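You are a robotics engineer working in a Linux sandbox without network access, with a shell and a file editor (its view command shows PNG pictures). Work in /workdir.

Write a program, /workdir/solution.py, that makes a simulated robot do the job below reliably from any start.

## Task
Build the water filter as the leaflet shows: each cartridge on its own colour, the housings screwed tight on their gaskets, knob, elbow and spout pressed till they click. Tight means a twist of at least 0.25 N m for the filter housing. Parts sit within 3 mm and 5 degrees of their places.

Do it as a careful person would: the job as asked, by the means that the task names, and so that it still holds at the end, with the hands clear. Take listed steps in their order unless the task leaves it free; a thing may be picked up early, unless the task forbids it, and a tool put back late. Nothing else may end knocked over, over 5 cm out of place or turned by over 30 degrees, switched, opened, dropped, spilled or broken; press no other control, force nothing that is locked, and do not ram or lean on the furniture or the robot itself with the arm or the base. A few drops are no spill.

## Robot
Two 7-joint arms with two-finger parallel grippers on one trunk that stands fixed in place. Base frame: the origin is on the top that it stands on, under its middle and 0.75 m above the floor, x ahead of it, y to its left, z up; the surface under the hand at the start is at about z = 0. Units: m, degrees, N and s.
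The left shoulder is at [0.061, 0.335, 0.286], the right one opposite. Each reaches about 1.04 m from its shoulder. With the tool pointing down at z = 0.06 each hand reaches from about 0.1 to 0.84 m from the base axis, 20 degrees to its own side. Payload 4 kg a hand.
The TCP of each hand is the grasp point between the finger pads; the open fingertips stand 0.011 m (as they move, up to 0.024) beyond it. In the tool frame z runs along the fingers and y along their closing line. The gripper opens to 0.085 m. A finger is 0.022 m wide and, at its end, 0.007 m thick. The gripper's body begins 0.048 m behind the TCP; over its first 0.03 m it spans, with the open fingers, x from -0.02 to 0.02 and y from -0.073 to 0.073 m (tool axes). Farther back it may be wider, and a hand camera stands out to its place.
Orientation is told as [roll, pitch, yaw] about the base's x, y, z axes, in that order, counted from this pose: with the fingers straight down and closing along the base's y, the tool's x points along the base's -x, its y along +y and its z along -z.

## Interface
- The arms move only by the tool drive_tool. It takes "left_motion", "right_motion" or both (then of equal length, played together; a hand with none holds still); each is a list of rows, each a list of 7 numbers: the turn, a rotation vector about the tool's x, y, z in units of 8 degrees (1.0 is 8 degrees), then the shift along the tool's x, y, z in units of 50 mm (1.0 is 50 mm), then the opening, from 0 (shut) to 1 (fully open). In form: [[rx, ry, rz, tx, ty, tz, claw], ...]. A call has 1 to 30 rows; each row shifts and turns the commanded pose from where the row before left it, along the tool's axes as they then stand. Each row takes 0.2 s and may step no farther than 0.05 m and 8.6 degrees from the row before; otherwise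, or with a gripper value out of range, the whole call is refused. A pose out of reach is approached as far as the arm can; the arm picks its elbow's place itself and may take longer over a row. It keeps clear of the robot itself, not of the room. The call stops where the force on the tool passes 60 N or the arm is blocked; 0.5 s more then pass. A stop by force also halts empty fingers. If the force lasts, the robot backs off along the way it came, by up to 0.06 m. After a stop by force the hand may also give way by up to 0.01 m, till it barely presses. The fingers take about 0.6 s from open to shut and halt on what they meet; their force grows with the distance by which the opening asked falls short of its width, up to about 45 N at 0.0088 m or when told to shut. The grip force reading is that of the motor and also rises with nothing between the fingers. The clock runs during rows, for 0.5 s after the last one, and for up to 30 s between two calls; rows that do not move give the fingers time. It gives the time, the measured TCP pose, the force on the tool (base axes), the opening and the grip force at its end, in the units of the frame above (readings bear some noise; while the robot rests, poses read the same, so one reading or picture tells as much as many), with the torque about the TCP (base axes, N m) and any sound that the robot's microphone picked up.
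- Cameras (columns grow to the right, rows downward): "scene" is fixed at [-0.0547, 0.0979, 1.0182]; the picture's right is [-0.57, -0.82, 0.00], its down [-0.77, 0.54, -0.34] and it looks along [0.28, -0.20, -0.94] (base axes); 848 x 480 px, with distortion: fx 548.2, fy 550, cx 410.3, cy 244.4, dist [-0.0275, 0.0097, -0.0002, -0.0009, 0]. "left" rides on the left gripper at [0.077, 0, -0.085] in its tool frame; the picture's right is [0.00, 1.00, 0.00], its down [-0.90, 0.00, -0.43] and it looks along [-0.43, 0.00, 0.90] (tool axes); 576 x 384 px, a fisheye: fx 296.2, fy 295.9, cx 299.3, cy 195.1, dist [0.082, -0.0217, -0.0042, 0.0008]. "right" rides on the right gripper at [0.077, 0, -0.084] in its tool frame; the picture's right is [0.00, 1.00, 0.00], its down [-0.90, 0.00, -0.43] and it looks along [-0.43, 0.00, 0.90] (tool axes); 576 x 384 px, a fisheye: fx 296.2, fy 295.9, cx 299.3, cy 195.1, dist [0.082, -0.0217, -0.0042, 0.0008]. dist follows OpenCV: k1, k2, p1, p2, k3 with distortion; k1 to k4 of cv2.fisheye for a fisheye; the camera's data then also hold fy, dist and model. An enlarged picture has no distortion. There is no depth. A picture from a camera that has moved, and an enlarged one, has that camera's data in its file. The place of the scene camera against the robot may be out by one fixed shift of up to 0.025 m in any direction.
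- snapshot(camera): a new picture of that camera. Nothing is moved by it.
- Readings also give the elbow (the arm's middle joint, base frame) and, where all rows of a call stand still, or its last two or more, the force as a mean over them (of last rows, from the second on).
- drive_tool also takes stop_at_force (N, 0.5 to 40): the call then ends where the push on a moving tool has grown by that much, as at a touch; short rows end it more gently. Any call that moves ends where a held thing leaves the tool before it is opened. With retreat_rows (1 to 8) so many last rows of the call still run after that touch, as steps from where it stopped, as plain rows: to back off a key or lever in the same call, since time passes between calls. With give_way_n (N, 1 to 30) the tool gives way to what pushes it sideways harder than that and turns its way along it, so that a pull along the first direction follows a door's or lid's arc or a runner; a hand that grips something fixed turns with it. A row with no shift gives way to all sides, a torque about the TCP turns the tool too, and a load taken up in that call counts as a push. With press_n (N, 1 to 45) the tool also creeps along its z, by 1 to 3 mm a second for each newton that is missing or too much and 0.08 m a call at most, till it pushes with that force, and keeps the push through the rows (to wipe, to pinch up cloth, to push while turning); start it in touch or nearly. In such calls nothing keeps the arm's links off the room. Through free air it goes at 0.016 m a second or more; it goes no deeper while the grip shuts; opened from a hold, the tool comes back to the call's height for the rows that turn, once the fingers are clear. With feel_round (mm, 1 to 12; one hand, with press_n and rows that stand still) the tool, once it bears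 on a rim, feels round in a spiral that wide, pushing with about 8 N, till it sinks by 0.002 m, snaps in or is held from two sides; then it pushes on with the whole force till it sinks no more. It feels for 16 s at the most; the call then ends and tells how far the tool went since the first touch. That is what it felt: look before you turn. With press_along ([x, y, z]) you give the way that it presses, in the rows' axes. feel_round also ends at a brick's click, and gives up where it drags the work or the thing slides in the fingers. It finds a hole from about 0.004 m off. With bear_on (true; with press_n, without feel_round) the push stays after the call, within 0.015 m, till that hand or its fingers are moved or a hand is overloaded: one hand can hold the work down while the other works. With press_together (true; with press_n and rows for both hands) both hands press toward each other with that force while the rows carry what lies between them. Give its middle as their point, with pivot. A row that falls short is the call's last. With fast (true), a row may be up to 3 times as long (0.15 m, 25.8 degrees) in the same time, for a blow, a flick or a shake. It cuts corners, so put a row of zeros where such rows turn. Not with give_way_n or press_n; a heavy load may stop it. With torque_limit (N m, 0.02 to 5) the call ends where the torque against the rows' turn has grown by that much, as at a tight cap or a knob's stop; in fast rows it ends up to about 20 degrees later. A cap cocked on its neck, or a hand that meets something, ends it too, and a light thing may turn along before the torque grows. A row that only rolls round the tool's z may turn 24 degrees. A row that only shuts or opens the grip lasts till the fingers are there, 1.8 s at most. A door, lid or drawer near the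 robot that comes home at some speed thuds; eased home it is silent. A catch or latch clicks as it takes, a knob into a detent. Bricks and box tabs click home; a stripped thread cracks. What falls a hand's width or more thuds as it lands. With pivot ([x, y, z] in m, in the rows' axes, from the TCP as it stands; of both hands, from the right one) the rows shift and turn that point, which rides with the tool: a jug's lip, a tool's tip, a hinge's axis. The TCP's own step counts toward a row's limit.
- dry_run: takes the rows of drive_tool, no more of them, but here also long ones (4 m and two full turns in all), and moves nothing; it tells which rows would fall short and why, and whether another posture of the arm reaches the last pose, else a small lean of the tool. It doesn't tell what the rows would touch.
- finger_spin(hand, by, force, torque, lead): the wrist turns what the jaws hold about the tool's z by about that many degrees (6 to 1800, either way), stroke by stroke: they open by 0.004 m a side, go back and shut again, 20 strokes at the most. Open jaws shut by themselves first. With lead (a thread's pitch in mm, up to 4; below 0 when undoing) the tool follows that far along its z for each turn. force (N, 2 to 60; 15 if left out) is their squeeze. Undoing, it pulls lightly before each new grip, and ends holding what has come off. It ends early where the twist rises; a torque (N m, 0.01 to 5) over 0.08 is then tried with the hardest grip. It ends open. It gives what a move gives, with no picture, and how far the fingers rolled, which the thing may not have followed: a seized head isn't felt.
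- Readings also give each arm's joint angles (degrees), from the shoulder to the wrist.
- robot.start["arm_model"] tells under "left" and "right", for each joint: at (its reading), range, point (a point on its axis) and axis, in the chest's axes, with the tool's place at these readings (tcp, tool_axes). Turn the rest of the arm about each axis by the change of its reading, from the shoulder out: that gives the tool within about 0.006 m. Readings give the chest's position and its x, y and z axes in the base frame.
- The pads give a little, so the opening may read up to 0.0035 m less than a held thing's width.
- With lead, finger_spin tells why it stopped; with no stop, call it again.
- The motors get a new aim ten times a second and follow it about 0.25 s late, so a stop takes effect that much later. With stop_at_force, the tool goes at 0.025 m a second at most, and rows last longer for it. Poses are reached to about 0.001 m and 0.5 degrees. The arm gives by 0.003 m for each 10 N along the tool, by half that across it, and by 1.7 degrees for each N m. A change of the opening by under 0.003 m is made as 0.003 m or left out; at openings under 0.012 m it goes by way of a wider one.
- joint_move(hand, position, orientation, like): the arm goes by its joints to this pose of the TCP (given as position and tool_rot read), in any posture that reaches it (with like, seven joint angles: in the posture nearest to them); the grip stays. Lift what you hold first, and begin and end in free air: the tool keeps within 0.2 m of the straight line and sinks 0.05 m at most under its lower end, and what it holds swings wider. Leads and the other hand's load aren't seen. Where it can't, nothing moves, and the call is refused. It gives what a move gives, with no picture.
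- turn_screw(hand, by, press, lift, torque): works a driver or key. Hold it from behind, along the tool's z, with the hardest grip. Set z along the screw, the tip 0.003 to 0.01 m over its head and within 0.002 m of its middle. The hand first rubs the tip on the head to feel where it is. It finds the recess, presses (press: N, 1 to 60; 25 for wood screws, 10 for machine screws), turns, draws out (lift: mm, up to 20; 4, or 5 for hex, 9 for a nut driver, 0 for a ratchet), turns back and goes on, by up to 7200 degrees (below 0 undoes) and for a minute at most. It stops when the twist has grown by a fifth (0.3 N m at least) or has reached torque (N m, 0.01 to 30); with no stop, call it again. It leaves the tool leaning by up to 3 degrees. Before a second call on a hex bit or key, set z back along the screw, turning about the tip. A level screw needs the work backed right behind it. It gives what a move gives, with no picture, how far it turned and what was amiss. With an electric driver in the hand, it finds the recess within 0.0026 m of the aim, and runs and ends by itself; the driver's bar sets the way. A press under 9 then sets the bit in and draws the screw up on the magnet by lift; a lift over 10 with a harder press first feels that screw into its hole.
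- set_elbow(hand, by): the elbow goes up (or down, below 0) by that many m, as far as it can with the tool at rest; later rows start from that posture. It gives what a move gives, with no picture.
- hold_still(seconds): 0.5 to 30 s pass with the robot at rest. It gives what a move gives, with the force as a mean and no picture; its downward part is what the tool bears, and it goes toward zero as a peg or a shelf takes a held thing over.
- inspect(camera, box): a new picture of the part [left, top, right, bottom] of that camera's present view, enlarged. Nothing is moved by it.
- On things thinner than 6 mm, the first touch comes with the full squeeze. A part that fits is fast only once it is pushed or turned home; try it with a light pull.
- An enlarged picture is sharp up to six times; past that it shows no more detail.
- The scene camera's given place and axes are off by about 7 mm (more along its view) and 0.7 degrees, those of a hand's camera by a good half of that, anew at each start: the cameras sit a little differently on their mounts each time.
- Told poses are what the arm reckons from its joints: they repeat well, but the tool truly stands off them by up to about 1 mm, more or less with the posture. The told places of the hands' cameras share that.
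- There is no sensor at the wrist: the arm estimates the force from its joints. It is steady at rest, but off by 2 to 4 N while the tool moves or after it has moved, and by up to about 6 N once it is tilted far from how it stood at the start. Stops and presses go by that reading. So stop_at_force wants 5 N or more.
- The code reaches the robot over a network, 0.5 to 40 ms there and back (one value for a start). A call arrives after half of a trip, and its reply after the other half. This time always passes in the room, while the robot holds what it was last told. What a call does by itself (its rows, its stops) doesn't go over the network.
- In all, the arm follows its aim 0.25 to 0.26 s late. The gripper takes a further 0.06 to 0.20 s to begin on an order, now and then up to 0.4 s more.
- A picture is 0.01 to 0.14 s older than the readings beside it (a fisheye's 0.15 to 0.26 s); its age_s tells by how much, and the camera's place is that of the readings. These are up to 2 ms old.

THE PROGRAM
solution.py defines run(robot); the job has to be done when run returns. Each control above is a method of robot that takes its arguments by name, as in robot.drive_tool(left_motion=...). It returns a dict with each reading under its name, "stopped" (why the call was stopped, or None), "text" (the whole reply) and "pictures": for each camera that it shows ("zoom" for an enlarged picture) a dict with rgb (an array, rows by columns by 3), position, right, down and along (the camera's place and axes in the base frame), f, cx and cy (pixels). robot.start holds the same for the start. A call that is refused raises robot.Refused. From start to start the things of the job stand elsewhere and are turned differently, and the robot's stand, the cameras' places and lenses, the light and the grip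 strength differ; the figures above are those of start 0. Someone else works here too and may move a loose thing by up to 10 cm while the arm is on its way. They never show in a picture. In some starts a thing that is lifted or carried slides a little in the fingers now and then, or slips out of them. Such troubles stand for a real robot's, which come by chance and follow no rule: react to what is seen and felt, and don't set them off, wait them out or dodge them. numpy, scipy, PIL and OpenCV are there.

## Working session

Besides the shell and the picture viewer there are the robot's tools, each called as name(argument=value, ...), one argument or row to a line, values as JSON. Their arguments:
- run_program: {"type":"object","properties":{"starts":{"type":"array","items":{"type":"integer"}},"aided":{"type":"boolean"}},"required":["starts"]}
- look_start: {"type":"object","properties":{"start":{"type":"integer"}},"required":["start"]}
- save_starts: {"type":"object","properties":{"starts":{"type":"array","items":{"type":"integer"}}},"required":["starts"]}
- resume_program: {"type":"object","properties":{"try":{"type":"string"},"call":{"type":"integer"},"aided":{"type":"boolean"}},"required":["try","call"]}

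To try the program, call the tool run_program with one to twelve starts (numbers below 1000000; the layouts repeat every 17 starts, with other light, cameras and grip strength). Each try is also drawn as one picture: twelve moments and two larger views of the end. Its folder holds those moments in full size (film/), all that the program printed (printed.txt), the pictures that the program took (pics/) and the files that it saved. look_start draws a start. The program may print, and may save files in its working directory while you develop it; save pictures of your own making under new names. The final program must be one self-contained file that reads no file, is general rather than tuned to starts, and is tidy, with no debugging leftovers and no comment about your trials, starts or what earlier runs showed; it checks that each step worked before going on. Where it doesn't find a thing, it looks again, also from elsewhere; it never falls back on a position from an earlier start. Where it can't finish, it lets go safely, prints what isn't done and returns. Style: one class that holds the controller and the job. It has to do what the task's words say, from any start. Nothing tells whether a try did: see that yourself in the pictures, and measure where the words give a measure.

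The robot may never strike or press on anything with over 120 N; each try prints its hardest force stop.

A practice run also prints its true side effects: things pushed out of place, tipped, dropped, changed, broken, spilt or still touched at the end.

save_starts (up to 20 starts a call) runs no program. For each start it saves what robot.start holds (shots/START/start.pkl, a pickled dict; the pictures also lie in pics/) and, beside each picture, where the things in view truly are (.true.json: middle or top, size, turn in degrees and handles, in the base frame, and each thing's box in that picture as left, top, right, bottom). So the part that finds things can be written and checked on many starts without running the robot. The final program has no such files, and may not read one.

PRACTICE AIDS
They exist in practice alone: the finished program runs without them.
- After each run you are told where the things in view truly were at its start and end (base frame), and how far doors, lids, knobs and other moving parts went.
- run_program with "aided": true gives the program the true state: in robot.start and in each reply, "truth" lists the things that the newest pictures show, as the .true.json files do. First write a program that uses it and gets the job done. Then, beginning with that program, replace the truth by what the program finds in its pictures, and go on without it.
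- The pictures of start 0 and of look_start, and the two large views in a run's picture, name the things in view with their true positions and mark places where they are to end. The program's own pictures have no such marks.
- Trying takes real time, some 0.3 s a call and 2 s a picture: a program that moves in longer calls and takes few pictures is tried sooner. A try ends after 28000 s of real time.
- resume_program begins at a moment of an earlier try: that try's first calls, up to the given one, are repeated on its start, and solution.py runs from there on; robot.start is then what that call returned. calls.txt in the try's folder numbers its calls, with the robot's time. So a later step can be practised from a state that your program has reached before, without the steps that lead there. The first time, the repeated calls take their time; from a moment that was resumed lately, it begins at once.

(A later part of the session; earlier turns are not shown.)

```bash
cd /workdir && sed -n 1,480p src/e_job.py
```

```text
MAX_GOES = 3  # after so many from one pick, the part is taken afresh
DETOUR = 40  # the cost of a stop that doesn't lead straight on to the seat


def leaflet_steps(base):
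    """Parts and seats in the leaflet's order. Gaskets come from the left, and none is carried over a fitted one."""
    from_right = sorted(NECKS, key=lambda neck: (base @ neck)[1, 3])
    return [(ELBOW, INLET), (KNOB, STEM), *product([GASKET], from_right), *product([CARTRIDGE], NECKS),
            *((HOUSING, NECKS[index]) for index in (1, 0, 2)), (SPOUT, OUTLET)]


class FilterBuilder:
    """The controller and the job. A step that goes wrong raises RuntimeError and is tried afresh."""

    def __init__(self, robot):
        self.robot, self.state = robot, dict(robot.start)
        chest = frame(self.state["chest position"], np.array(self.state["chest axes"]).T)
        self.arms = {hand: arm_layout(self.state["arm_model"][hand], chest) for hand in HANDS}
        self.lenses = {hand: self.state["pictures"][hand] for hand in HANDS}
        self.mounts = {hand: inv(self.tool(hand)) @ camera_pose(self.lenses[hand]) for hand in HANDS}
        self.openings = dict.fromkeys(HANDS, FULL_OPENING)
        self.things = [new_thing(COLUMN, shift(*arm.shoulder[:2])) for arm in self.arms.values()]
        self.ground = surroundings(0.38, -0.15)
        self.base, self.load, self.neck_colours = None, None, None
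        self.steps, self.lost, self.failed_poses = leaflet_steps(UPRIGHT), [], []
        self.troubles = RuntimeError, robot.Refused
        self.sounds = ""

    # ------------------------------------------------------------ moving

    def call(self, control, **arguments):
        self.state.update(getattr(self.robot, control)(**arguments))
        self.sounds += "".join(line for line in self.state["text"].splitlines() if line.startswith("heard"))
        if self.load:
            thing = self.load
            thing.pose = self.tool(thing.hand) @ thing.grip
            if not self.holds(thing.hand, thing.width) or "left the tool" in self.state["text"]:
                self.forget(thing)
                self.release()
                raise RuntimeError("it slipped out of the fingers")

    def tool(self, hand):
        axes = Rotation.from_euler("xyz", self.state[hand + "_tool_rot"], degrees=True).as_matrix()
        return frame(self.state[hand + "_position"], axes) @ DOWN

    def rows(self, hand, rows, **options):
        """Plays rows of six numbers at the present opening, and tells why they were stopped, if they were."""
        motion = [[*map(float, row), self.openings[hand] / FULL_OPENING] for row in rows]
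        self.call("drive_tool", **{hand + "_motion": motion}, **options)
        return self.state["stopped"]

    def drive(self, hand, goal, step=0.025, **options):
        """Moves the tool on a straight line."""
        start = self.tool(hand)
        spin, way = rotation_between(start, goal), goal[:3, 3] - start[:3, 3]
        count = int(np.clip(np.ceil(max(norm(way) / step, norm(spin) / 6)), 1, 30))
        axes = (start @ turn(spin / count, np.arange(count)))[:, :3, :3]
        return self.rows(hand, [[*spin / count / 8, *way @ now / count / 0.05] for now in axes], **options)

    def settle(self, hand, goal, within=0.0007):
        """Goes to a pose that is near and free, and corrects what the arm falls short."""
        for _ in range(3):
            tool = self.tool(hand)
            if distance(tool, goal) < within and norm(rotation_between(tool, goal)) < 800 * within:
                return
            if self.drive(hand, goal):
                raise RuntimeError(self.state["stopped"])
        if distance(self.tool(hand), goal) > within + 0.002:
            self.failed_poses.append(goal)
            raise RuntimeError(f"the {hand} hand falls short")

    def lower(self, hand, goal):
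        """Goes down between things, ready to stop at a touch."""
        for _ in range(2):
            if not self.drive(hand, goal, step=0.005, stop_at_force=8):
                return
        if distance(self.tool(hand), goal) > 0.002:
            self.failed_poses.append(goal)
            raise RuntimeError(f"the {hand} hand met something")

    def touch_down(self, hand, goal):
        """Creeps toward a pose till something is touched. Sounds count from here on."""
        self.sounds = ""
        self.drive(hand, goal, step=0.001, stop_at_force=7)

    def rise(self, hand, height):
        self.drive(hand, shift(z=height) @ self.tool(hand), step=0.012)

    def set_fingers(self, hand, opening):
        if opening != self.openings[hand]:
            self.openings[hand] = opening
            self.rows(hand, np.zeros((3, 6)))

    def cross(self, hand, goal):
        """Goes up as far as needed, across by the joints, and down to the goal."""
        arm, start, relief = self.arms[hand], self.tool(hand), self.relief(self.load)
        held = body(self.load.kind, self.load.grip)[::11] if self.load and self.load.hand == hand else np.zeros((1, 3))
        cloud = np.vstack([hand_cloud(self.state[hand + "_gripper_width"]), held])

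        def free(route, heights, lenient):
            """Whether the route is clear. If lenient, it may come as near to tall things as its ends do."""
            elbows, _, tools = arm_forward(arm, np.linspace(route[:-1], route[1:], 60))
            points, beside = apply(tools, cloud), apply(inv(elbows) @ tools, held)
            under = np.maximum(heights[cells(points)], TRAY_RIM + MARGINS[-1])
            low = points[..., 2] < under
            allowed = max(low[0, 0].sum(), low[-1, -1].sum()) if lenient and (under[low] > TALL).all() else 0
            off_arm = norm(beside - np.clip(beside[..., 2:], -arm.links[0], 0) * Z, axis=-1)
            return low.sum(-1).max() <= allowed and off_arm.min() > UPPER_ARM_ROOM

        swivels = posture(arm, np.array([start, goal]))[1]
        levels, reaches = np.arange(0.06, 0.52, 0.02), (0, 0.45, 0.3)  # with a reach, the hand is tucked in half way
        choices = sorted(product(levels, reaches, ROUTES), key=lambda way: way[0] + 0.13 * bool(way[1]) + way[2][2])
        self.failed_poses.append(goal)  # until it is reached
        for level, reach, (margin, lenient, _) in choices:
            limits = relief[MARGINS.index(margin)], lenient
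            (first, last), room = arm_inverse(arm, raised(np.array([start, goal]), level), swivels)
            route = [first, tuck(arm, (first + last) / 2, reach, level), last] if reach else [first, last]
            if room[1] > -5 and (room[0] > -10 or level < start[2, 3]) and free(route, *limits):
                if distance(self.tool(hand), raised(start, level)) > 0.003 and self.drive(hand, raised(start, level)):
                    raise RuntimeError(self.state["stopped"])
                route[0] = np.array(self.state[hand + "_joint angles"])
                if free(route, *limits):
                    break
        else:
            raise RuntimeError(f"there is no free way for the {hand} hand")
        for first, last in zip(route, route[1:]):
            self.swing(hand, first, last)
        self.settle(hand, goal, 0.005)
        self.failed_poses.pop()

    def swing(self, hand, first, last):
        """Goes from one posture to another; by halves, if the move is far, strays from its line or is refused."""
        poses = arm_forward(self.arms[hand], np.linspace(first, last, 30))[2]
        path, span = poses[:, :3, 3], abs(last - first).max()
        bow, sag = abs(path - np.linspace(path[0], path[-1], 30)).max(), path[[0, -1], 2].min() - path[:, 2].min()
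        if bow < 0.12 and sag < 0.03 and span < 120:
            angles = Rotation.from_matrix((poses[-1] @ DOWN)[:3, :3]).as_euler("xyz", degrees=True)
            with suppress(self.robot.Refused):
                self.call("joint_move", hand=hand, position=path[-1].tolist(), orientation=angles.tolist(),
                          like=last.tolist())
                if self.state["stopped"]:
                    raise RuntimeError(self.state["stopped"])
                return
            if span < 15:
                return self.settle(hand, poses[-1], 0.02)
        self.swing(hand, first, (first + last) / 2)
        self.swing(hand, (first + last) / 2, last)

    def park(self, hand):
        if distance(self.tool(hand), RESTS[hand]) > 0.02:
            self.cross(hand, RESTS[hand])

    def travel(self, hand, goal):
        self.park(HANDS[hand == "left"])
        self.cross(hand, goal)

    # ------------------------------------------------------------ planning

    def relief(self, handled=None, at=None):
        """Height maps of all but the handled thing, grown by each margin. A socket or holder at a pose is left out."""
        heights, holder = self.ground.copy(), at is not None and self.holder_at(at)
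        for thing in self.things:
            if thing is not handled and thing is not holder:
                points = body(thing.kind, thing.pose)
                if at is not None and (thing is self.base or thing.seat is not None):
                    points = points[norm(points[:, :2] - at[:2, 3], axis=1) > 0.026]
                np.maximum.at(heights, cells(points), points[:, 2])
        discs = (cv2.getStructuringElement(cv2.MORPH_ELLIPSE, (2 * round(size / CELL) + 1,) * 2) for size in MARGINS)
        return [cv2.dilate(heights, disc) + margin for disc, margin in zip(discs, MARGINS)]

    def holder_at(self, pose):
        holders = self.loose(*HOLDERS.values()) if lean(pose) < 9 else ()
        return next((holder for holder in holders if distance(holder.pose, pose) < 0.01), None)

    def strain(self, hand, tools, width, relief):
        """What it costs to come down on these tool poses; infinite if they are out of reach or blocked."""
        shape, tools = tools.shape[:-2], tools.reshape(-1, 4, 4)
        arm, other, tilt = self.arms[hand], HANDS[hand == "left"], 180 - lean(tools)
        line = np.linspace(*np.broadcast_arrays(arm.shoulder, [tools[:, :3, 3], apply(tools, -arm.links[2] * Z)]), 12)
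        apart = np.min([norm((line[:, end] - place)[..., :2], axis=-1).min(0) - gap for end, place, gap in (
            (0, self.arms[other].shoulder, 0.15), (0, RESTS[other][:3, 3], 0.2), (1, MAST, 0.09))], axis=0)
        cost = np.maximum(1 - apart / 0.08, 0) + (tilt / 40) ** 2 + 4 * abs(tools[:, 2, 1])
        cost[(apart < 0) | (tilt > 80) | (abs(tools[:, 2, 1]) > 0.55)] = np.inf
        cost[np.isfinite(cost)] += posture(arm, tools[np.isfinite(cost)])[0]
        for failed in self.failed_poses:
            alike = (tools[:, :3, :3] * failed[:3, :3]).sum((1, 2)) > 2.9
            cost += 3 * (alike & (norm(tools[:, :2, 3] - failed[:2, 3], axis=1) < 0.02))
        usable = np.isfinite(cost)
        points = apply(tools[usable], hand_cloud(width))
        under, lowest = cells(points), points[..., 2].min(-1)
        for heights, penalty in zip(relief, PENALTIES):
            cost[usable] += np.where((points[..., 2] < heights[under]).any(-1), penalty, 0)
        cost[usable] += np.where(lowest < -0.0015, np.inf, 150 * np.maximum(TRAY_RIM + 0.001 - lowest, 0))
        return cost.reshape(shape)

    def cheapest(self, costs):
        """The hand and the other indices of the least cost."""
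        if np.isinf(np.min(costs)):
            raise RuntimeError("neither hand can get at it")
        hand, *indices = np.unravel_index(np.argmin(costs), np.shape(costs))
        return HANDS[hand], *indices

    def grasp_costs(self, thing, pose):
        """The strain of a thing's grasps at this pose, by hand, style and spin."""
        kind, relief = thing.kind, self.relief(thing, pose)
        costs = np.zeros((2, *kind.grasps.shape[:2])) + kind.drawbacks[:, None]
        for index, width in product(range(2), set(kind.widths)):
            styles = kind.widths == width
            costs[index, styles] += self.strain(HANDS[index], pose @ kind.grasps[styles], width, relief)
        if kind is GASKET:  # one that hangs on something is taken by its high side
            heights = (pose @ kind.grasps @ shift(z=fingertip(0)))[..., 2, 3]
            costs += 800 * np.maximum(heights.max() - heights - 0.002, 0)
        return costs

    def stops(self, thing, spots):
        """Where a thing may be put down to be taken another way, with the bother of it: a spot, or its holder."""
        kind, heights, fallen = thing.kind, self.relief(thing)[2], lean(thing.pose) > 45
        for rest in kind.rests[kind.propped:]:
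            for pose in rest_poses(kind, rest, np.reshape(spots, (-1, 3)), np.inf):
                if heights[cells(body(kind, pose))].max() < 0:
                    yield pose, 1 if lean(rest) == 0 else 2.5 if fallen else 9
        if kind.stem and fallen and len(spots):
            for holder, spin in product(self.loose(HOLDERS[kind.name]), ROUND[::3]):
                yield holder.pose @ turn(Z, spin), 4

    def plan(self, thing, goal, spots=()):
        """The cheapest grasp that takes a thing to the goal, if given, and by way of a stop, if spots are given.

        Failing that, a stop in the open will do, and the more upright the better.
        """
        kind, take = thing.kind, self.grasp_costs(thing, thing.pose)
        put = np.inf if goal is None else self.grasp_costs(thing, goal).min(-1, keepdims=True)
        costs, stop = take + put, None
        for pose, bother in self.stops(thing, spots):
            if costs.min() > take.min() + bother:
                there = self.grasp_costs(thing, pose).min(-1, keepdims=True)
                onward = 0 if goal is None else min((there + put).min(), DETOUR + lean(pose) / 9)
                if (take + there).min() + onward + bother < costs.min():
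                    costs, stop = take + there + onward + bother, pose
        hand, style, spin = np.unravel_index(costs.argmin(), costs.shape)
        return Record(cost=costs.min(), thing=thing, stop=stop, hand=HANDS[hand], width=kind.widths[style],
                      grasp=kind.grasps[style, spin])

    def blockers(self, plan, goal, spots=()):
        """The neighbours that make a plan dear, singly or else together; the nearest first."""
        def gap(other):
            return norm(middle(other.kind, other.pose) - middle(plan.thing.kind, plan.thing.pose))

        def in_the_way(*others):
            things, self.things = self.things, [thing for thing in self.things if id(thing) not in map(id, others)]
            cost, self.things = self.plan(plan.thing, goal, spots).cost, things
            return cost < plan.cost - 5

        near = [other for other in sorted(self.loose(*PARTS), key=gap)[1:] if gap(other) < 0.13]
        return list(filter(in_the_way, near)) or (near if plan.cost > DETOUR and in_the_way(*near) else [])

    def choose(self, things, goal):
        """A plan for one of the things: straight to the goal, with a regrasp, or first moving a neighbour away."""
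        plan = min((self.plan(thing, goal) for thing in things), key=lambda plan: plan.cost)
        if plan.cost > 8 and (plan.cost > 15 or lean(plan.thing.pose) > 45 or self.blockers(plan, goal)):
            spots = self.bare_spots()
            plan = min((self.plan(thing, goal, spots) for thing in things), key=lambda plan: plan.cost)
            far = [spot for spot in spots if norm(spot - middle(plan.thing.kind, plan.thing.pose)) > 0.15]
            for other in self.blockers(plan, goal, spots) if plan.cost > 8 else ():
                clearing = self.plan(other, None, far)
                if clearing.cost < plan.cost + 2:
                    return clearing
        return plan

    # ------------------------------------------------------------ looking

    def look(self, hand, centre, radius):
        """An enlarged picture of a ball round the centre, veiled by the hand's own fingers."""
        self.call("hold_still", seconds=0.5)
        tool, lens = self.tool(hand), self.lenses[hand]
        local = apply(inv(tool @ self.mounts[hand]), centre)
        angle = np.arccos(local[2] / norm(local))
        at = (lens["cx"], lens["cy"]) + lens["f"] * (angle + lens["dist"][0] * angle ** 3) * local[:2] / norm(local[:2])
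        size = int(np.clip(2.1 * lens["f"] * radius / norm(local), 96, 340))
        corner = np.clip(at - size / 2, 0, np.array(lens["rgb"].shape[1::-1]) - size).astype(int)
        picture = self.robot.inspect(camera=hand, box=[*corner.tolist(), *(corner + size).tolist()])["pictures"]["zoom"]
        view = make_view(picture, tool @ self.mounts[hand])
        view.tool = tool
        hide_behind(view, tool, gripper_pieces(self.state[hand + "_gripper_width"]))
        return view

    def veiled(self, view, subject=None):
        """The view, also veiled by all known things but its subject."""
        view = Record(**{**vars(view), "veil": view.veil.copy()})
        for thing in self.things:
            if thing is not subject:
                hide_behind(view, thing.pose, thing.kind.pieces)
        return view

    def overlook(self, hand, spot, bearing=0, away=0.44, subject=None):
        """A picture from over a spot, with the camera turned by a bearing if it can be; None if it can't get there."""
        aside = np.array([0, 25, -25, 50, -50, 90, -90])[:, None]
        tools = turn(Z, heading(spot - self.arms[hand].shoulder) + 180 + bearing + aside) @ turn(
            Y, np.array([11, 0, 25, -12, 40])) @ DOWN
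        tools[..., :3, 3] = spot - apply(tools, self.mounts[hand][:3, 3] + away * np.array([-0.29, 0, 0.957]))
        cost = self.strain(hand, tools, FULL_OPENING, self.relief(self.load)) + abs(aside) / 25 + np.arange(5) / 4
        ball = (middle(subject.kind, subject.pose), subject.kind.radius + 0.025) if subject else (spot, 0.48 * away)
        with suppress(*self.troubles):
            if cost.min() < PENALTIES[1]:
                self.travel(hand, tools.reshape(-1, 4, 4)[cost.argmin()])
                if not self.load:
                    self.set_fingers(hand, FULL_OPENING)
                return self.look(hand, *ball)
        return None

    def missing(self, kind):
        return kind.count - sum(thing.kind is kind for thing in self.things)

    def loose(self, *kinds):
        return [thing for kind in kinds for thing in self.things if thing.kind is kind and thing.seat is None]

    def bare_spots(self):
        """A few places where the pictures show nothing but table or tray."""
        spots, heights = [], self.relief()[-1]
        for station in STATIONS:
            view = self.overlook(nearer_hand(station), station)
            if view:
                places = lattice((0.14, -0.62, 0), (0.5, 0.3, 0), 0.01)
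                room = sample(bare_room(view), pixels(view, places)[None])[0] * view.camera[2, 3] / view.f
                for place in places[np.argsort(-room)[:np.sum(room > 0.06)]]:
                    if heights[cells(place)] < 0 and all(norm(place - spot) > 0.1 for spot in spots):
                        spots.append(place)
            if len(spots) > 3:
                break
        return spots

    def places(self, low, high, step):
        """A grid of places between two corners on which a part may rest: on a tray or the table, or on the base."""
        places = lattice((*low[:2], TRAY_FLOOR), (*high[:2], TRAY_FLOOR), step)
        places[(abs(apply(inv(self.base.pose), places)[:, :2]) < (0.14, 0.065)).all(1), 2] = DECK
        return places + self.base.pose[2, 3] * Z

    def sightings(self, views, kind, rests):
        """Where the newest view seems to show a part, resting in one of these ways or in its socket; the best first."""
        places = self.places((-0.08, -0.85), (0.64, 0.55), kind.step)
        places = places[in_picture(views[-1], places) & (self.ground[cells(places)] < 0.06)]
        shown = [self.veiled(view) for view in views]
        found = [entry for rest in rests for entry in search(shown, kind, rest_poses(kind, rest, places, kind.step))
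                 if not clashes(kind, entry[1], self.things)]
        for seat in [seat for due, seat in self.steps if self.lost and kind is due is self.steps[0][0]]:
            found += search(shown, kind, self.base.pose @ seat @ lifts(kind))[:1]
        return [pose for score, pose in sorted(found, key=lambda entry: -entry[0]) if score > kind.sure]

    def note(self, kind, pose, view):
        thing = new_thing(kind, pose)
        thing.colour = colour_at(view, apply(pose, np.outer(np.linspace(0.01, 0.06, 9), Z)))
        self.things.append(thing)
        return thing

    def detect(self, views):
        """Notes the parts that show in the newest view as they are laid out, and the trays under them."""
        for kind in PARTS:
            for rest in kind.rests[:kind.usual]:
                for pose in self.sightings(views, kind, [rest]) if self.missing(kind) else ():
                    if self.missing(kind) and not clashes(kind, pose, self.loose(kind)):
                        self.note(kind, pose, views[-1])
        middles = np.reshape([middle(thing.kind, thing.pose) for thing in self.loose(*PARTS)], (-1, 3))
        for pose in self.sightings(views, TRAY, TRAY.rests) if self.missing(TRAY) else ():
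            laden = (abs(apply(inv(pose), middles)[:, :2]) < (0.1, 0.13)).all(1).sum() > 2
            if laden and all(distance(tray.pose, pose) > 0.19 for tray in self.loose(TRAY)):
                self.things.append(new_thing(TRAY, pose))

    def recover(self, views, doubts):
        """Forgets the parts that are gone from their places in the newest view, and looks there for fallen ones.

        A place is passed over where a part was supposed, and not found, as many times as doubts.
        """
        for tray in self.loose(TRAY):
            if in_picture(views[-1], tray.pose[:3, 3], -0.2):
                self.follow(tray, views[-1])
        for thing in self.loose(*PARTS):
            shown = [self.veiled(views[-1], thing)]
            in_sight = match(shown, thing.kind.wires, thing.pose, 0, lambda view, points: 1)[0] > 0.9
            if in_sight and likeness(shown, thing.kind, thing.pose) < 0.12:
                self.forget(thing)
        for kind in filter(self.missing, PARTS):
            for pose in self.sightings(views, kind, kind.rests)[:5]:
                errors = sum(thing.kind is kind and distance(thing.pose, pose) < 0.012 for thing in self.lost)
                if self.missing(kind) and errors < doubts and not clashes(kind, pose, self.loose(kind)):
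                    self.locate(self.note(kind, pose, views[-1]), views[-1])

    def locate(self, thing, view):
        """Measures a fallen thing from two sides, as it may lie otherwise than it seemed, or lean on something."""
        kind, centre = thing.kind, middle(thing.kind, thing.pose)
        views = (self.overlook(nearer_hand(centre), centre + aside * Y, 0, 0.27, thing) for aside in (0.07, -0.07))
        views = [self.veiled(near, thing) for near in views if near] or [self.veiled(view, thing)]
        ray = view.camera[:3, 3] - centre
        nearer = shift(*np.outer(np.arange(-0.008, 0.025, 0.002), ray / ray[2]).T)
        places = self.places(centre - 0.02, centre + 0.02, kind.step)
        starts = [thing.pose] + [pose for rest in kind.rests[kind.propped:]
                                 for _, pose in search(views, kind, rest_poses(kind, rest, places, kind.step))[:1]]
        fits = (best_fit(views, outline(kind, start), [(start, (0.003, 0.003, 0.003, 2, 2, 5)),
                                                       (nearer @ start, (0.004, 0.004, 0.003, 25, 25, 10))])
                for start in starts)
        poses = [pose for score, pose in fits if score and body(kind, pose)[:, 2].min() > -0.004]
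        scores = [likeness(views, kind, pose) for pose in poses]
        if max(scores, default=0) < 0.8 * kind.sure:
            return self.forget(thing)
        thing.pose = right_way_up(views, kind, poses[np.argmax(scores)])
        front = (body(kind, thing.pose) @ (1, 0, -1 / LEAFLET_SLOPE)).max() + 0.004  # the leaflet stands behind it
        beside = abs(GRID[1] - centre[1]) < 0.13
        self.ground[beside] = np.minimum(self.ground, surroundings(front, centre[1]))[beside]

    def survey(self):
        """Looks for all missing parts, beginning where the last one was lost."""
        stations = STATIONS
        if self.lost:
            near = middle(self.lost[-1].kind, self.lost[-1].pose) * (1, 1, 0)
            stations = [near, *STATIONS[np.argsort(norm(STATIONS - near, axis=1))]]
        for doubts, bearing in enumerate((0, 70, -70), 2):
            views = []
            for spot in stations:
                view = any(map(self.missing, PARTS)) and self.overlook(nearer_hand(spot), spot, bearing)
                if view:
                    views.append(view)
                    if self.lost or bearing:
                        self.recover(views, doubts)
                    else:
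                        self.detect(views)
        if any(map(self.missing, PARTS)):
            raise RuntimeError("not found: " + ", ".join(kind.name for kind in PARTS if self.missing(kind)))

    def find_base(self, hand=None):
        """Looks for the base, with whatever is on it, and returns the view that shows it, if there is one."""
        near = self.base.pose[:3, 3] * (1, 1, 0) if self.base else STATIONS[4]
        hand = hand or (HANDS[self.load.hand == "left"] if self.load else nearer_hand(near))
        kind = self.base.kind if self.base else BASE
        fitted = [placed(thing.seat, thing.kind.wires) for thing in self.things if thing.seat is not None]
        kind = Record(**{**vars(kind), "wires": np.vstack([kind.wires, *fitted])})
        for spot in near + [(0, 0, 0), (0, -0.12, 0), (0, 0.14, 0), (0.08, 0, 0), (0, 0.3, 0)]:
            view = self.overlook(hand, spot)
            if view and self.base and self.follow(self.base, view, 0.02):
                return view
            places = spot + lattice((-0.16, -0.16, 0), (0.16, 0.16, 0), kind.step)
            poses = rest_poses(kind, UPRIGHT, places, kind.step)
            for score, pose in search([view], kind, poses)[:1] if view else ():
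                if score > kind.sure:
                    if not self.base:
                        self.base = new_thing(BASE, pose)
                        self.things.append(self.base)
                    self.move_base(pose)
                    return view
        return None

    def move_base(self, pose):
        self.base.pose = pose
        for thing in self.things:
            if thing.seat is not None:
                thing.pose = pose @ thing.seat

    def calibrate(self, hand):
        """Finds how the hand's camera really sits, from its own fingers and from views all round the base."""
        self.set_fingers(hand, FULL_OPENING)
        sights = [(self.look(hand, apply(self.tool(hand), pad[:, :3].mean(0)), 0.026), pad) for pad in FINGERS]
        for view, _ in sights:
            view.veil[3:-3, 3:-3] = 9
        tools = self.tool(hand) @ shift(*lattice([-0.012] * 3, [0.012] * 3, 0.001).T)
        seen = tools[sum(match([view], pad[::2], tools, 0.0012) for view, pad in sights).argmax()]
        self.mounts[hand] = mount = inv(seen) @ self.tool(hand) @ self.mounts[hand]
        views = [self.find_base(hand)]
        if not views[0]:
            raise RuntimeError("the base isn't found")
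        self.ground = surroundings(body(BASE, self.base.pose)[:, 0].max() + 0.018, self.base.pose[1, 3])
        views += filter(None, (self.overlook(hand, middle(BASE, self.base.pose), way, 0.34) for way in (110, -110)))

        def place(unknowns):
            to_camera, base = inv(moved(mount, unknowns[:6])), moved(self.base.pose, unknowns[6:12])
            return 2 * [to_camera] + [to_camera @ inv(shift(*error) @ view.tool) @ base
                                      for view, error in zip(views, unknowns[12:].reshape(-1, 3))]

        sigma = [*[0.003] * 3, *[0.008] * 3, 0.005, 0.005, 0.0007, 0.002, 0.002, 0.02, *[0.0003] * 3 * len(views)]
        spans = np.geomspace([0.001] * 2 + [0.008] * len(views), [0.0004] * 2 + [0.0007] * len(views), 11)
        unknowns = adjust(sights + [(view, BASE.wires) for view in views], place, sigma, spans)
```

```bash
cd /workdir && sed -n 480,970p src/e_job.py
```

```text
        unknowns = adjust(sights + [(view, BASE.wires) for view in views], place, sigma, spans)
        self.mounts[hand] = moved(mount, unknowns[:6])
        self.move_base(moved(self.base.pose, unknowns[6:12]))
        for view in views:
            view.camera = view.tool @ self.mounts[hand]
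        if min((match([view], BASE.wires, self.base.pose, 0.002)[0] for view in views[1:]), default=0) < 0.3:
            raise RuntimeError(f"the {hand} camera's views of the base don't agree")
        self.neck_colours = [colour_at(views[-1], placed(self.base.pose @ neck, ring(0.031, 0.01))[:, :3])
                             for neck in NECKS]

    def follow(self, thing, view, reach=0.01, spin=10):
        """Measures a resting thing afresh, and tells whether it shows within reach of where it was."""
        kind, wires = thing.kind, outline(thing.kind, thing.pose)
        spin = 1 if kind.round and lean(thing.pose) < 30 else spin
        guesses = [(thing.pose, (0.001, 0.001, 0.0003, 0.1, 0.1, 0.5))] * (thing is self.base) + [
            (thing.pose, (reach, reach, *play(kind, thing.pose), spin))]
        wires = wires[in_picture(view, apply(thing.pose, wires[:, :3]))]
        score, pose = best_fit([self.veiled(view, thing)], wires, guesses)
        if score:
            thing.pose = pose
            self.move_base(self.base.pose)
        return score > 0

    def follow_load(self, view):
        """Measures how the held thing sits in the fingers; it may have slid or swung between them."""
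        thing, view = self.load, self.veiled(view, self.load)
        view.camera, points = self.mounts[thing.hand], np.vstack(thing.kind.pieces)
        pinch = points[norm(apply(thing.grip, points) - (fingertip(thing.width) - 0.008) * Z, axis=1).argmin()]
        sunk = shift(*np.outer(np.arange(-0.002, 0.021, 0.002), -view.tool[2, :3]).T) @ thing.grip
        if thing.kind is SPOUT and abs(thing.grip[1, 1]) > 0.5:  # with its gooseneck aside, it may also have rolled
            sunk = sunk[:, None] @ turn(Z, np.arange(-12, 13, 3))
        if thing.kind is GASKET:
            guesses = [(thing.grip, (0.001, 0.0005, 0.0002, 4, 1.5, 2)),
                       (thing.grip, (0.01, 0.0005, 0.0002, 18, 18, 2))]
        else:
            guesses = [(thing.grip, (0.0005, 0.0005, 0.0005, 0.5, 1, 0.5)), (sunk, (0.001, 0.0005, 0.002, 1, 18, 1)),
                       (sunk, (0.008, 0.0005, 0.004, 1, 18, 1))]
        score, grip = best_fit([view], outline(thing.kind), guesses, pinch)
        if score:
            thing.grip, thing.pose = grip, view.tool @ grip
        return score > 0

    def forget(self, thing):
        self.things = [other for other in self.things if other is not thing]
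        self.lost.append(thing)

    def examine(self, thing, hand, seat):
        """Looks at the base and at a part that was let go over a seat: in its socket, or else somewhere near."""
        kind = thing.kind
        view = self.look(hand, middle(kind, thing.pose), 0.07 + 0.3 * kind.top)
        self.follow(self.base, view, 0.018)
        homes = self.base.pose @ seat @ lifts(kind)
        if kind is GASKET:
            astray = homes[3:], (0.005, 0.005, 0.002, 26, 26, 4)
        else:
            poses = shift(z=-self.offset(thing, seat)[2, 3]) @ lifts(kind) @ thing.pose
            astray = poses[:, None] @ turn(Z, np.arange(-30, 31, 3) * (not kind.round)), (0.002, 0.002, 0.002, 3, 3, 4)
        guesses = (homes, (0.0005, 0.0005, 0.002, 2, 2, 4)), astray
        score, pose = best_fit([self.veiled(view, thing)], kind.wires, guesses)
        if not score:
            self.forget(thing)
            raise RuntimeError(f"the {kind.name} doesn't show on its seat")
        thing.pose = pose

    # ------------------------------------------------------------ handling

    def holds(self, hand, width):
        return -0.004 < self.state[hand + "_gripper_width"] - width < 0.003

    def straddle(self, thing, hand, grasp, width):
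        """Brings the open fingers down round a thing, looking at it before and after."""
        kind, near = thing.kind, grasp @ shift(z=-thing.kind.standoff)
        top = body(kind, thing.pose)[:, 2].max()
        lift = shift(z=max(top + 0.015 - apply(thing.pose @ near, hand_cloud(width))[:, 2].min(), 0))

        def check(*leeway):
            if not self.follow(thing, self.look(hand, middle(kind, thing.pose), kind.radius + 0.02), *leeway):
                self.forget(thing)
                raise RuntimeError(f"the {kind.name} isn't where it was")

        spin = 10
        if kind is SPOUT and lean(thing.pose) < 30:  # its heading shows best from high over its back
            view = self.overlook(hand, apply(thing.pose, -0.035 * Y), 0, 0.34, thing)
            spin = 0.1 if view and self.follow(thing, view) else spin
        self.travel(hand, lift @ thing.pose @ near)
        self.set_fingers(hand, width + kind.room)
        check(0.012, spin)
        self.settle(hand, lift @ thing.pose @ near)
        if kind.standoff:
            self.lower(hand, thing.pose @ near)
        try:
            self.lower(hand, thing.pose @ grasp)
            check(0.004, spin / 10)
            self.settle(hand, thing.pose @ grasp)
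        except RuntimeError:
            self.back_off(hand, kind)
            raise

    def back_off(self, hand, kind):
        if kind.standoff:
            self.drive(hand, self.tool(hand) @ shift(z=-kind.standoff), step=0.007)

    def pick(self, plan):
        thing, hand, kind = plan.thing, plan.hand, plan.thing.kind
        self.straddle(thing, hand, plan.grasp, plan.width)
        if kind is GASKET:  # the fingertips go down to what it lies on
            self.drive(hand, shift(z=-0.002) @ self.tool(hand), step=0.001, stop_at_force=6)
        self.set_fingers(hand, kind.squeeze)
        if not self.holds(hand, plan.width):
            self.failed_poses.append(self.tool(hand))
            self.set_fingers(hand, plan.width + kind.room)
            self.back_off(hand, kind)
            self.forget(thing)
            raise RuntimeError("the fingers missed it")
        grip = inv(self.tool(hand)) @ thing.pose
        off = apply(grip, plan.grasp[:3, 3])
        thing.grip = shift(y=-off[1], z=-off[2] - 0.0006 if kind is GASKET else 0) @ grip
        thing.hand, thing.width, thing.origin, self.load = hand, plan.width, thing.pose, thing
        thing.goes = 0 if plan.stop is None else MAX_GOES
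        if kind.stem and lean(thing.pose) < 9 and thing.pose[2, 3] < 0.01:
            self.draw_out()
        else:
            self.lift(0.03)

    def drag(self, thing):
        """Draws a thing that can't be grasped toward the open, with the shut fingertips resting on its top."""
        points, relief = body(thing.kind, thing.pose), self.relief(thing)
        top = points[points[:, 2] > points[:, 2].max() - 0.003].mean(0)
        tips, ways = shift(*top) @ FINGERTIPS, shift(*0.035 * turn(Z, ROUND[::3])[:, :3, 0].T)
        swept = np.linspace(points[None], apply(ways, points), 4)
        costs = np.array([min(self.grasp_costs(thing, way @ thing.pose).min(), DETOUR) for way in ways])
        for heights, weight in zip(relief, (300, 20, 10, 5, 5)):
            costs += weight * (heights[cells(swept)] > swept[..., 2] + 0.002).mean((0, 2))
        for arm in self.arms.values():  # it is cramped near a shoulder
            costs += 200 * np.maximum(0.33 - norm((apply(ways, top) - arm.shoulder)[:, :2], axis=1), 0)
        hand, way, *style = self.cheapest([[self.strain(hand, np.array([tips, way @ tips]), 0, relief).sum(0) + cost
                                            for way, cost in zip(ways, costs)] for hand in HANDS])
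        tip = tips[tuple(style)]
        self.travel(hand, shift(z=0.03) @ tip)
        self.set_fingers(hand, 0)
        self.settle(hand, shift(z=0.008) @ tip)
        self.touch_down(hand, shift(z=-0.004) @ tip)
        self.rise(hand, max(self.state[hand + "_contact_force"][2] - 5, 0) / 3000)
        self.drive(hand, ways[way] @ self.tool(hand), step=0.004, stop_at_force=10)
        self.rise(hand, 0.03)
        thing.pose = ways[way] @ thing.pose
        self.forget(thing)

    def lift(self, height):
        if self.drive(self.load.hand, shift(z=height) @ self.tool(self.load.hand), step=0.005, stop_at_force=20):
            self.release()
            raise RuntimeError("it doesn't come up")

    def draw_out(self):
        """Stands the held part up in its holder and lifts it out. If the stem jams, the holder comes along."""
        thing, hand = self.load, self.load.hand
        waist = shift(*apply(thing.pose, 0.008 * Z)) @ turn(Z, heading(thing.pose[:, 0]))
        thing.origin = waist @ shift(z=-0.008)
        if not self.holder_at(thing.origin):
            self.things.append(new_thing(HOLDERS[thing.kind.name], thing.origin))
        for tilt in (0, 1.5, -1.5, 0.5):
            tool = waist @ turn(X, tilt) @ shift(z=-0.008) @ inv(thing.grip)
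            self.lower(hand, tool)
            self.lift(0.045)
            if self.follow(self.holder_at(thing.origin), self.look(hand, waist[:3, 3], 0.04), 0.006):
                return

    def release(self):
        thing, self.load = self.load, None
        self.set_fingers(thing.hand, thing.width + thing.kind.room)
        self.back_off(thing.hand, thing.kind)

    def best_spin(self, goal):
        """How the held thing, if it is round, is best turned about its axis to be put at a pose."""
        thing = self.load
        spins = turn(Z, np.arange(0, 360, 5) if thing.kind.round else np.zeros(1))
        cost = self.strain(thing.hand, goal @ spins @ inv(thing.grip), thing.width, self.relief(thing, goal))
        if not np.isfinite(cost.min()):
            raise RuntimeError(f"the {thing.kind.name} can't be put there as it is held")
        return spins[cost.argmin()]

    def set_down(self, pose):
        """Puts the held thing down on the table or a tray, or back into its holder.

        If it touches too soon it is lifted again; in the end it is let go all the same, and looked for afresh.
        """
        thing, hand, holder = self.load, self.load.hand, self.holder_at(pose)
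        self.travel(hand, shift(z=0.04) @ pose @ inv(thing.grip))
        view = self.look(hand, middle(thing.kind, thing.pose) - 0.015 * Z, thing.kind.radius + 0.035)
        shows = self.follow_load(view)
        if holder and self.follow(holder, view):
            pose = frame(holder.pose[:3, 3], pose[:3, :3])
        if shows:
            self.settle(hand, shift(z=0.025) @ pose @ inv(thing.grip))
        self.drive(hand, shift(z=-0.002) @ pose @ inv(thing.grip), step=0.001, stop_at_force=6)
        if holder and thing.pose[2, 3] > pose[2, 3] + 0.008:
            self.feel(hand)
        down = thing.pose[2, 3] < pose[2, 3] + 0.008
        if not down and thing.goes <= MAX_GOES:
            self.rise(hand, 0.02)
            raise RuntimeError(f"the {thing.kind.name} can't be put down there")
        self.release()
        if not down:
            self.forget(thing)
        elif holder:
            thing.pose = pose @ thing.kind.rests[0]

    def feel(self, hand):
        """Feels round for the hole whose rim the held part stands on, and tells whether it sank."""
        down = -self.tool(hand)[2, :3]
        return "sank" in (self.rows(hand, np.zeros((2, 6)), press_n=10, feel_round=4, press_along=down.tolist()) or "")

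    def offset(self, thing, seat):
        """A thing's pose as seen from a seat."""
        return inv(self.base.pose @ seat) @ thing.pose

    def insert(self, seat):
        """Lines the held part up over its seat, lets it in and, if it snaps, presses it home."""
        thing, hand, kind = self.load, self.load.hand, self.load.kind
        spin = self.best_spin(self.base.pose @ seat @ shift(z=kind.mouth if kind is GASKET else kind.home))

        def tool_at(height):
            return self.base.pose @ seat @ shift(z=height) @ spin @ inv(thing.grip)

        self.travel(hand, tool_at(kind.hover))
        for height, radius in ((kind.hover, 0.11), (kind.mouth + 0.007, 0.07)):
            if height < kind.hover:
                self.lower(hand, tool_at(height))
            centre = apply(self.base.pose @ seat, (DECK + middle(kind, thing.pose)[2]) / 2 * Z)
            view = self.look(hand, centre, radius + 0.3 * kind.top)
            if not self.follow_load(view):
                raise RuntimeError(f"the {kind.name} doesn't show in the hand")
            due = not thing.goes and in_picture(view, apply(self.base.pose @ seat, DECK * Z))
            if not self.follow(self.base, view) and due:
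                raise RuntimeError("the base doesn't show where it was")
            self.settle(hand, tool_at(height))
        if kind is GASKET:
            self.hook(hand, self.base.pose @ seat @ shift(z=RIM), tool_at(RIM))
        else:
            self.let_in(seat, tool_at)
        self.release()
        self.rise(hand, 0.03 + kind.standoff)
        self.examine(thing, hand, seat)

    def let_in(self, seat, tool_at):
        """Lowers the held part into its socket, feeling for that if it stops on the rim."""
        thing, hand, kind = self.load, self.load.hand, self.load.kind
        bottom = THREAD_START if kind is HOUSING else kind.home

        def outside():
            return self.offset(thing, seat)[2, 3] > (kind.mouth + bottom) / 2

        self.touch_down(hand, tool_at(bottom - 0.001))
        sank = outside() and self.feel(hand)
        if kind.snaps and (sank or not outside()):
            thing.fast = self.press(hand, tool_at(bottom - 0.004)[2, 3]) == "clicked"
        if outside() and not thing.fast and not (kind is HOUSING and sank):
            self.rise(hand, 0.025)
            raise RuntimeError(f"the {kind.name} doesn't go in")

    def hook(self, hand, rim, level):
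        """Dips the gasket's far side behind a neck's rim and draws it up to the neck, so that it can drop over it.

        At the tool pose level the gasket would lie right on the rim.
        """
        near = rim @ turn(Z, heading((inv(rim) @ level)[:3, 3])) @ shift(x=0.024)
        for along, height in ((-0.0012, 0.0035), (-0.0012, 0.002), (0.001, 0.0018)):
            self.drive(hand, near @ shift(x=along, z=height) @ turn(Y, -4.5) @ inv(near) @ level, step=0.002)

    def press(self, hand, floor):
        """Pushes straight down, harder and harder, takes the push off again, and tells what ended it."""
        def outcome():
            if "snap" in self.sounds or "click" in self.sounds:
                return "clicked"
            return "firm" if push() > 48 else "low" if self.tool(hand)[2, 3] < floor else None

        def push():
            return self.state[hand + "_contact_force"][2]

        for _ in range(25):
            if outcome() or self.drive(hand, shift(z=-0.0018) @ self.tool(hand), step=0.001):
                break
        ending = outcome()
        for _ in range(4):
            if push() > 7:
                self.rise(hand, push() / 3500)
        return ending

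    def push_home(self, thing, seat):
        """Presses on a part's peak with the shut fingertips. If it was home already, it stays down without a click."""
        kind = thing.kind
        tips, relief = shift(y=kind.peak, z=kind.top) @ FINGERTIPS, self.relief(thing, thing.pose)
        hand, style, spin = self.cheapest([self.strain(hand, thing.pose @ tips, 0, relief) for hand in HANDS])
        tip = tips[style, spin]
        self.travel(hand, shift(z=0.02) @ thing.pose @ tip)
        self.set_fingers(hand, 0)
        self.examine(thing, hand, seat)
        self.settle(hand, shift(z=0.008) @ thing.pose @ tip)
        self.touch_down(hand, shift(z=-0.003) @ thing.pose @ tip)
        ending = self.press(hand, self.tool(hand)[2, 3] - 0.01)
        thing.fast = ending == "clicked"
        self.rise(hand, 0.03)
        self.set_fingers(hand, 0.05)
        self.examine(thing, hand, seat)
        thing.fast |= ending == "firm" and self.in_place(thing, seat)

    def strip_down(self, thing, seat):
        """Pushes a gasket that is stuck on a neck down to the deck, with a fingertip on either side of the neck."""
        opening = 0.051
        tips = turn(Z, ROUND) @ DOWN @ shift(z=-fingertip(opening))

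        def tools_at(height):
            return shift(*0.004 * thing.pose[:2, 2]) @ self.base.pose @ seat @ shift(z=height) @ tips

        relief = self.relief(thing, self.base.pose @ seat)
        hand, spin = self.cheapest([self.strain(hand, tools_at(DECK + 0.013), opening, relief) + (hand != thing.hand)
                                    + 15 * abs(tools_at(0)[:, :3, 0] @ thing.pose[:3, 2]) for hand in HANDS])
        self.travel(hand, tools_at(RIM + 0.02)[spin])
        self.set_fingers(hand, opening)
        self.examine(thing, hand, seat)
        self.settle(hand, tools_at(RIM + 0.007)[spin])
        self.touch_down(hand, tools_at(DECK + 0.003)[spin])
        self.press(hand, tools_at(DECK + 0.004)[spin][2, 3])
        self.rise(hand, 0.04)
        self.examine(thing, hand, seat)

    def screw(self, thing, seat, sense):
        """Turns a housing from above, stroke by stroke: down till it is tight, or (sense -1) a full turn back."""
        thing.pose = frame(thing.pose[:3, 3], self.base.pose[:3, :3])
        relief, width = self.relief(thing, thing.pose), HOUSING.widths[0]
        grips = grasps(width, [0.074], [0], ROUND)[0].poses
        sweeps = thing.pose @ grips[:, None] @ turn(Z, sense * np.linspace(0, STROKE, 7))
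        costs = [self.strain(hand, sweeps, width, relief) + (arm_inverse(self.arms[hand], sweeps)[0][..., 6] / 50) ** 2
                 + (hand != thing.hand) / 2 for hand in HANDS]  # far from its middle, the wrist rolls less truly
        hand, first = self.cheapest(np.max(costs, axis=2))
        self.straddle(thing, hand, grips[first], width)
        start, thing.fast = self.tool(hand), False
        for _ in range(16 if sense > 0 else 3):
            self.call("finger_spin", hand=hand, by=sense * STROKE, force=30, lead=sense * 1000 * PITCH,
                      torque=TIGHT if sense > 0 else 2 * TIGHT)
            if self.state["stopped"]:
                thing.fast = sense > 0 and "torque asked for" in self.state["stopped"]
                break
            height = max(self.tool(hand)[2, 3] - start[2, 3], HOUSING.home - THREAD_START - 0.001)
            self.drive(hand, shift(z=height) @ start)
        self.rows(hand, np.zeros((3, 6)))
        self.rise(hand, 0.03)
        self.examine(thing, hand, seat)

    # ------------------------------------------------------------ the job

    def entered(self, thing, seat):
        """Whether a part is in its socket, if perhaps not all the way."""
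        pose, kind = self.offset(thing, seat), thing.kind
        return thing.fast or (norm(pose[:2, 3]) < 0.005 and pose[2, 3] < kind.mouth - 0.001
                              and lean(pose) < (30 if kind is GASKET else 12))

    def in_place(self, thing, seat):
        pose = self.offset(thing, seat)
        return (norm(pose[:2, 3]) < (0.005 if thing.fast else 0.003) and abs(pose[2, 3] - thing.kind.home) < 0.003
                and lean(pose) < 4.5)

    def askew(self, thing, seat):
        return 0 if thing.kind.round else abs(heading(self.offset(thing, seat)[:, 0]))

    def seated(self, thing, seat):
        if thing.kind.snaps:
            return thing.fast
        return self.in_place(thing, seat) and (thing.fast or thing.kind is not HOUSING)

    def stays(self, thing, seat):
        """Whether a part is to be brought home from where it is: while there is hope, or as it can't be taken off."""
        hopeful = thing.kind is not CARTRIDGE and thing.goes < MAX_GOES and self.askew(thing, seat) < 3
        caught = thing.kind is HOUSING or thing.kind is GASKET and self.offset(thing, seat)[2, 3] < RIM - 0.007
        return self.seated(thing, seat) or (hopeful or caught) and self.entered(thing, seat)

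    def candidates(self, kind, seat):
        """The loose parts that may go on a seat: for a cartridge, the one whose colour matches the neck's."""
        loose = self.loose(kind)
        if kind is not CARTRIDGE:
            near = [thing for thing in loose if norm(self.offset(thing, seat)[:2, 3]) < 0.04]
            return near or [thing for thing in loose if not any(self.entered(thing, neck) for neck in NECKS)] or loose
        first = [neck is seat for neck in NECKS].index(True)
        return min(permutations(loose), key=lambda order: sum(
            norm(thing.colour - colour) for thing, colour in zip(order, self.neck_colours[first:])))[:1]

    def attempt(self, kind, seat, troubled):
        """One go at fitting a part, from whatever state the goes before left. Tells whether it is done."""
        if self.load and self.load.goes >= MAX_GOES:
            self.set_down(self.load.origin)
        if troubled and not self.find_base():
            raise RuntimeError("the base isn't found")
        if not self.load:
            self.survey()
        thing = self.load or next((thing for thing in self.candidates(kind, seat) if self.stays(thing, seat)), None)
        if not thing:
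            goal = self.base.pose @ seat @ shift(z=kind.mouth if kind is GASKET else kind.home)
            plan = self.choose(self.candidates(kind, seat), goal)
            thing = plan.thing
            if np.isinf(plan.cost) or plan.cost > DETOUR + 30 and lean(thing.pose) > 45:
                self.drag(thing)
                return False
            self.pick(plan)
            if plan.stop is not None:
                self.set_down(plan.stop @ self.best_spin(plan.stop))
                return False
        if self.load:
            self.insert(seat)
        if self.entered(thing, seat) and not self.seated(thing, seat):
            self.bring_home(thing, seat)
        if not self.seated(thing, seat):
            raise RuntimeError(f"the {kind.name} doesn't sit right")
        self.attach(thing, seat)
        return True

    def bring_home(self, thing, seat):
        thing.goes += 1
        if thing.kind is HOUSING:
            if thing.fast and self.offset(thing, seat)[2, 3] > HOUSING.home + 0.003:  # it binds before it is down
                self.screw(thing, seat, -1)
            self.screw(thing, seat, 1)
        elif thing.kind is GASKET:
            self.strip_down(thing, seat)
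        elif thing.kind.snaps:
            self.push_home(thing, seat)

    def attach(self, thing, seat):
        """Counts a fitted part to the base, whose own edges it now covers."""
        kind, wires, askew = thing.kind, self.base.kind.wires, self.askew(thing, seat)
        if askew > 5:
            print(f"The {kind.name} is fast, but seems to point {askew:.0f} degrees aside.")
        thing.seat = seat @ shift(z=kind.home)
        self.move_base(self.base.pose)
        if kind is not GASKET:
            covered = norm(wires[:, :2] - seat[:2, 3], axis=1) < (0.026 if kind is HOUSING else 0.02)
            self.base.kind = Record(**{**vars(BASE), "wires": wires[~covered], "contrasts": [], "sure": 0.3})

    def install(self, kind, seat):
        troubled = False
        for _ in range(16):
            try:
                if self.attempt(kind, seat, troubled):
                    return
            except self.troubles as trouble:
                print(f"{kind.name}: {trouble}")
                troubled = True
                if self.load:
                    self.load.goes += 1
        raise RuntimeError(f"the {kind.name} couldn't be fitted")

    def prepare(self, hand):
        for _ in range(3):
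            try:
                self.park(HANDS[hand == "left"])
                return self.calibrate(hand)
            except self.troubles as trouble:
                print(f"{hand} camera: {trouble}")
        raise RuntimeError(f"the {hand} camera couldn't be set up")

    def withdraw(self):
        """Puts back what is still held, or else puts it down where it is, and takes both hands clear."""
        with suppress(*self.troubles):
            if self.load:
                self.set_down(self.load.origin)
        with suppress(*self.troubles):
            if self.load:
                down = shift(z=-body(self.load.kind, self.load.pose)[:, 2].min())
                self.drive(self.load.hand, down @ self.tool(self.load.hand), step=0.005, stop_at_force=8)
                self.release()
        for hand in HANDS:
            with suppress(*self.troubles):
                self.park(hand)

    def build(self):
        try:
            for hand in HANDS:
                self.prepare(hand)
            self.steps = leaflet_steps(self.base.pose)
            while self.steps:
                self.install(*self.steps[0])
                self.steps.pop(0)
        except RuntimeError as trouble:
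            print(f"Stopped, as {trouble}. Not done:", ", ".join(kind.name for kind, _ in self.steps))
        self.withdraw()


def run(robot):
    FilterBuilder(robot).build()
```

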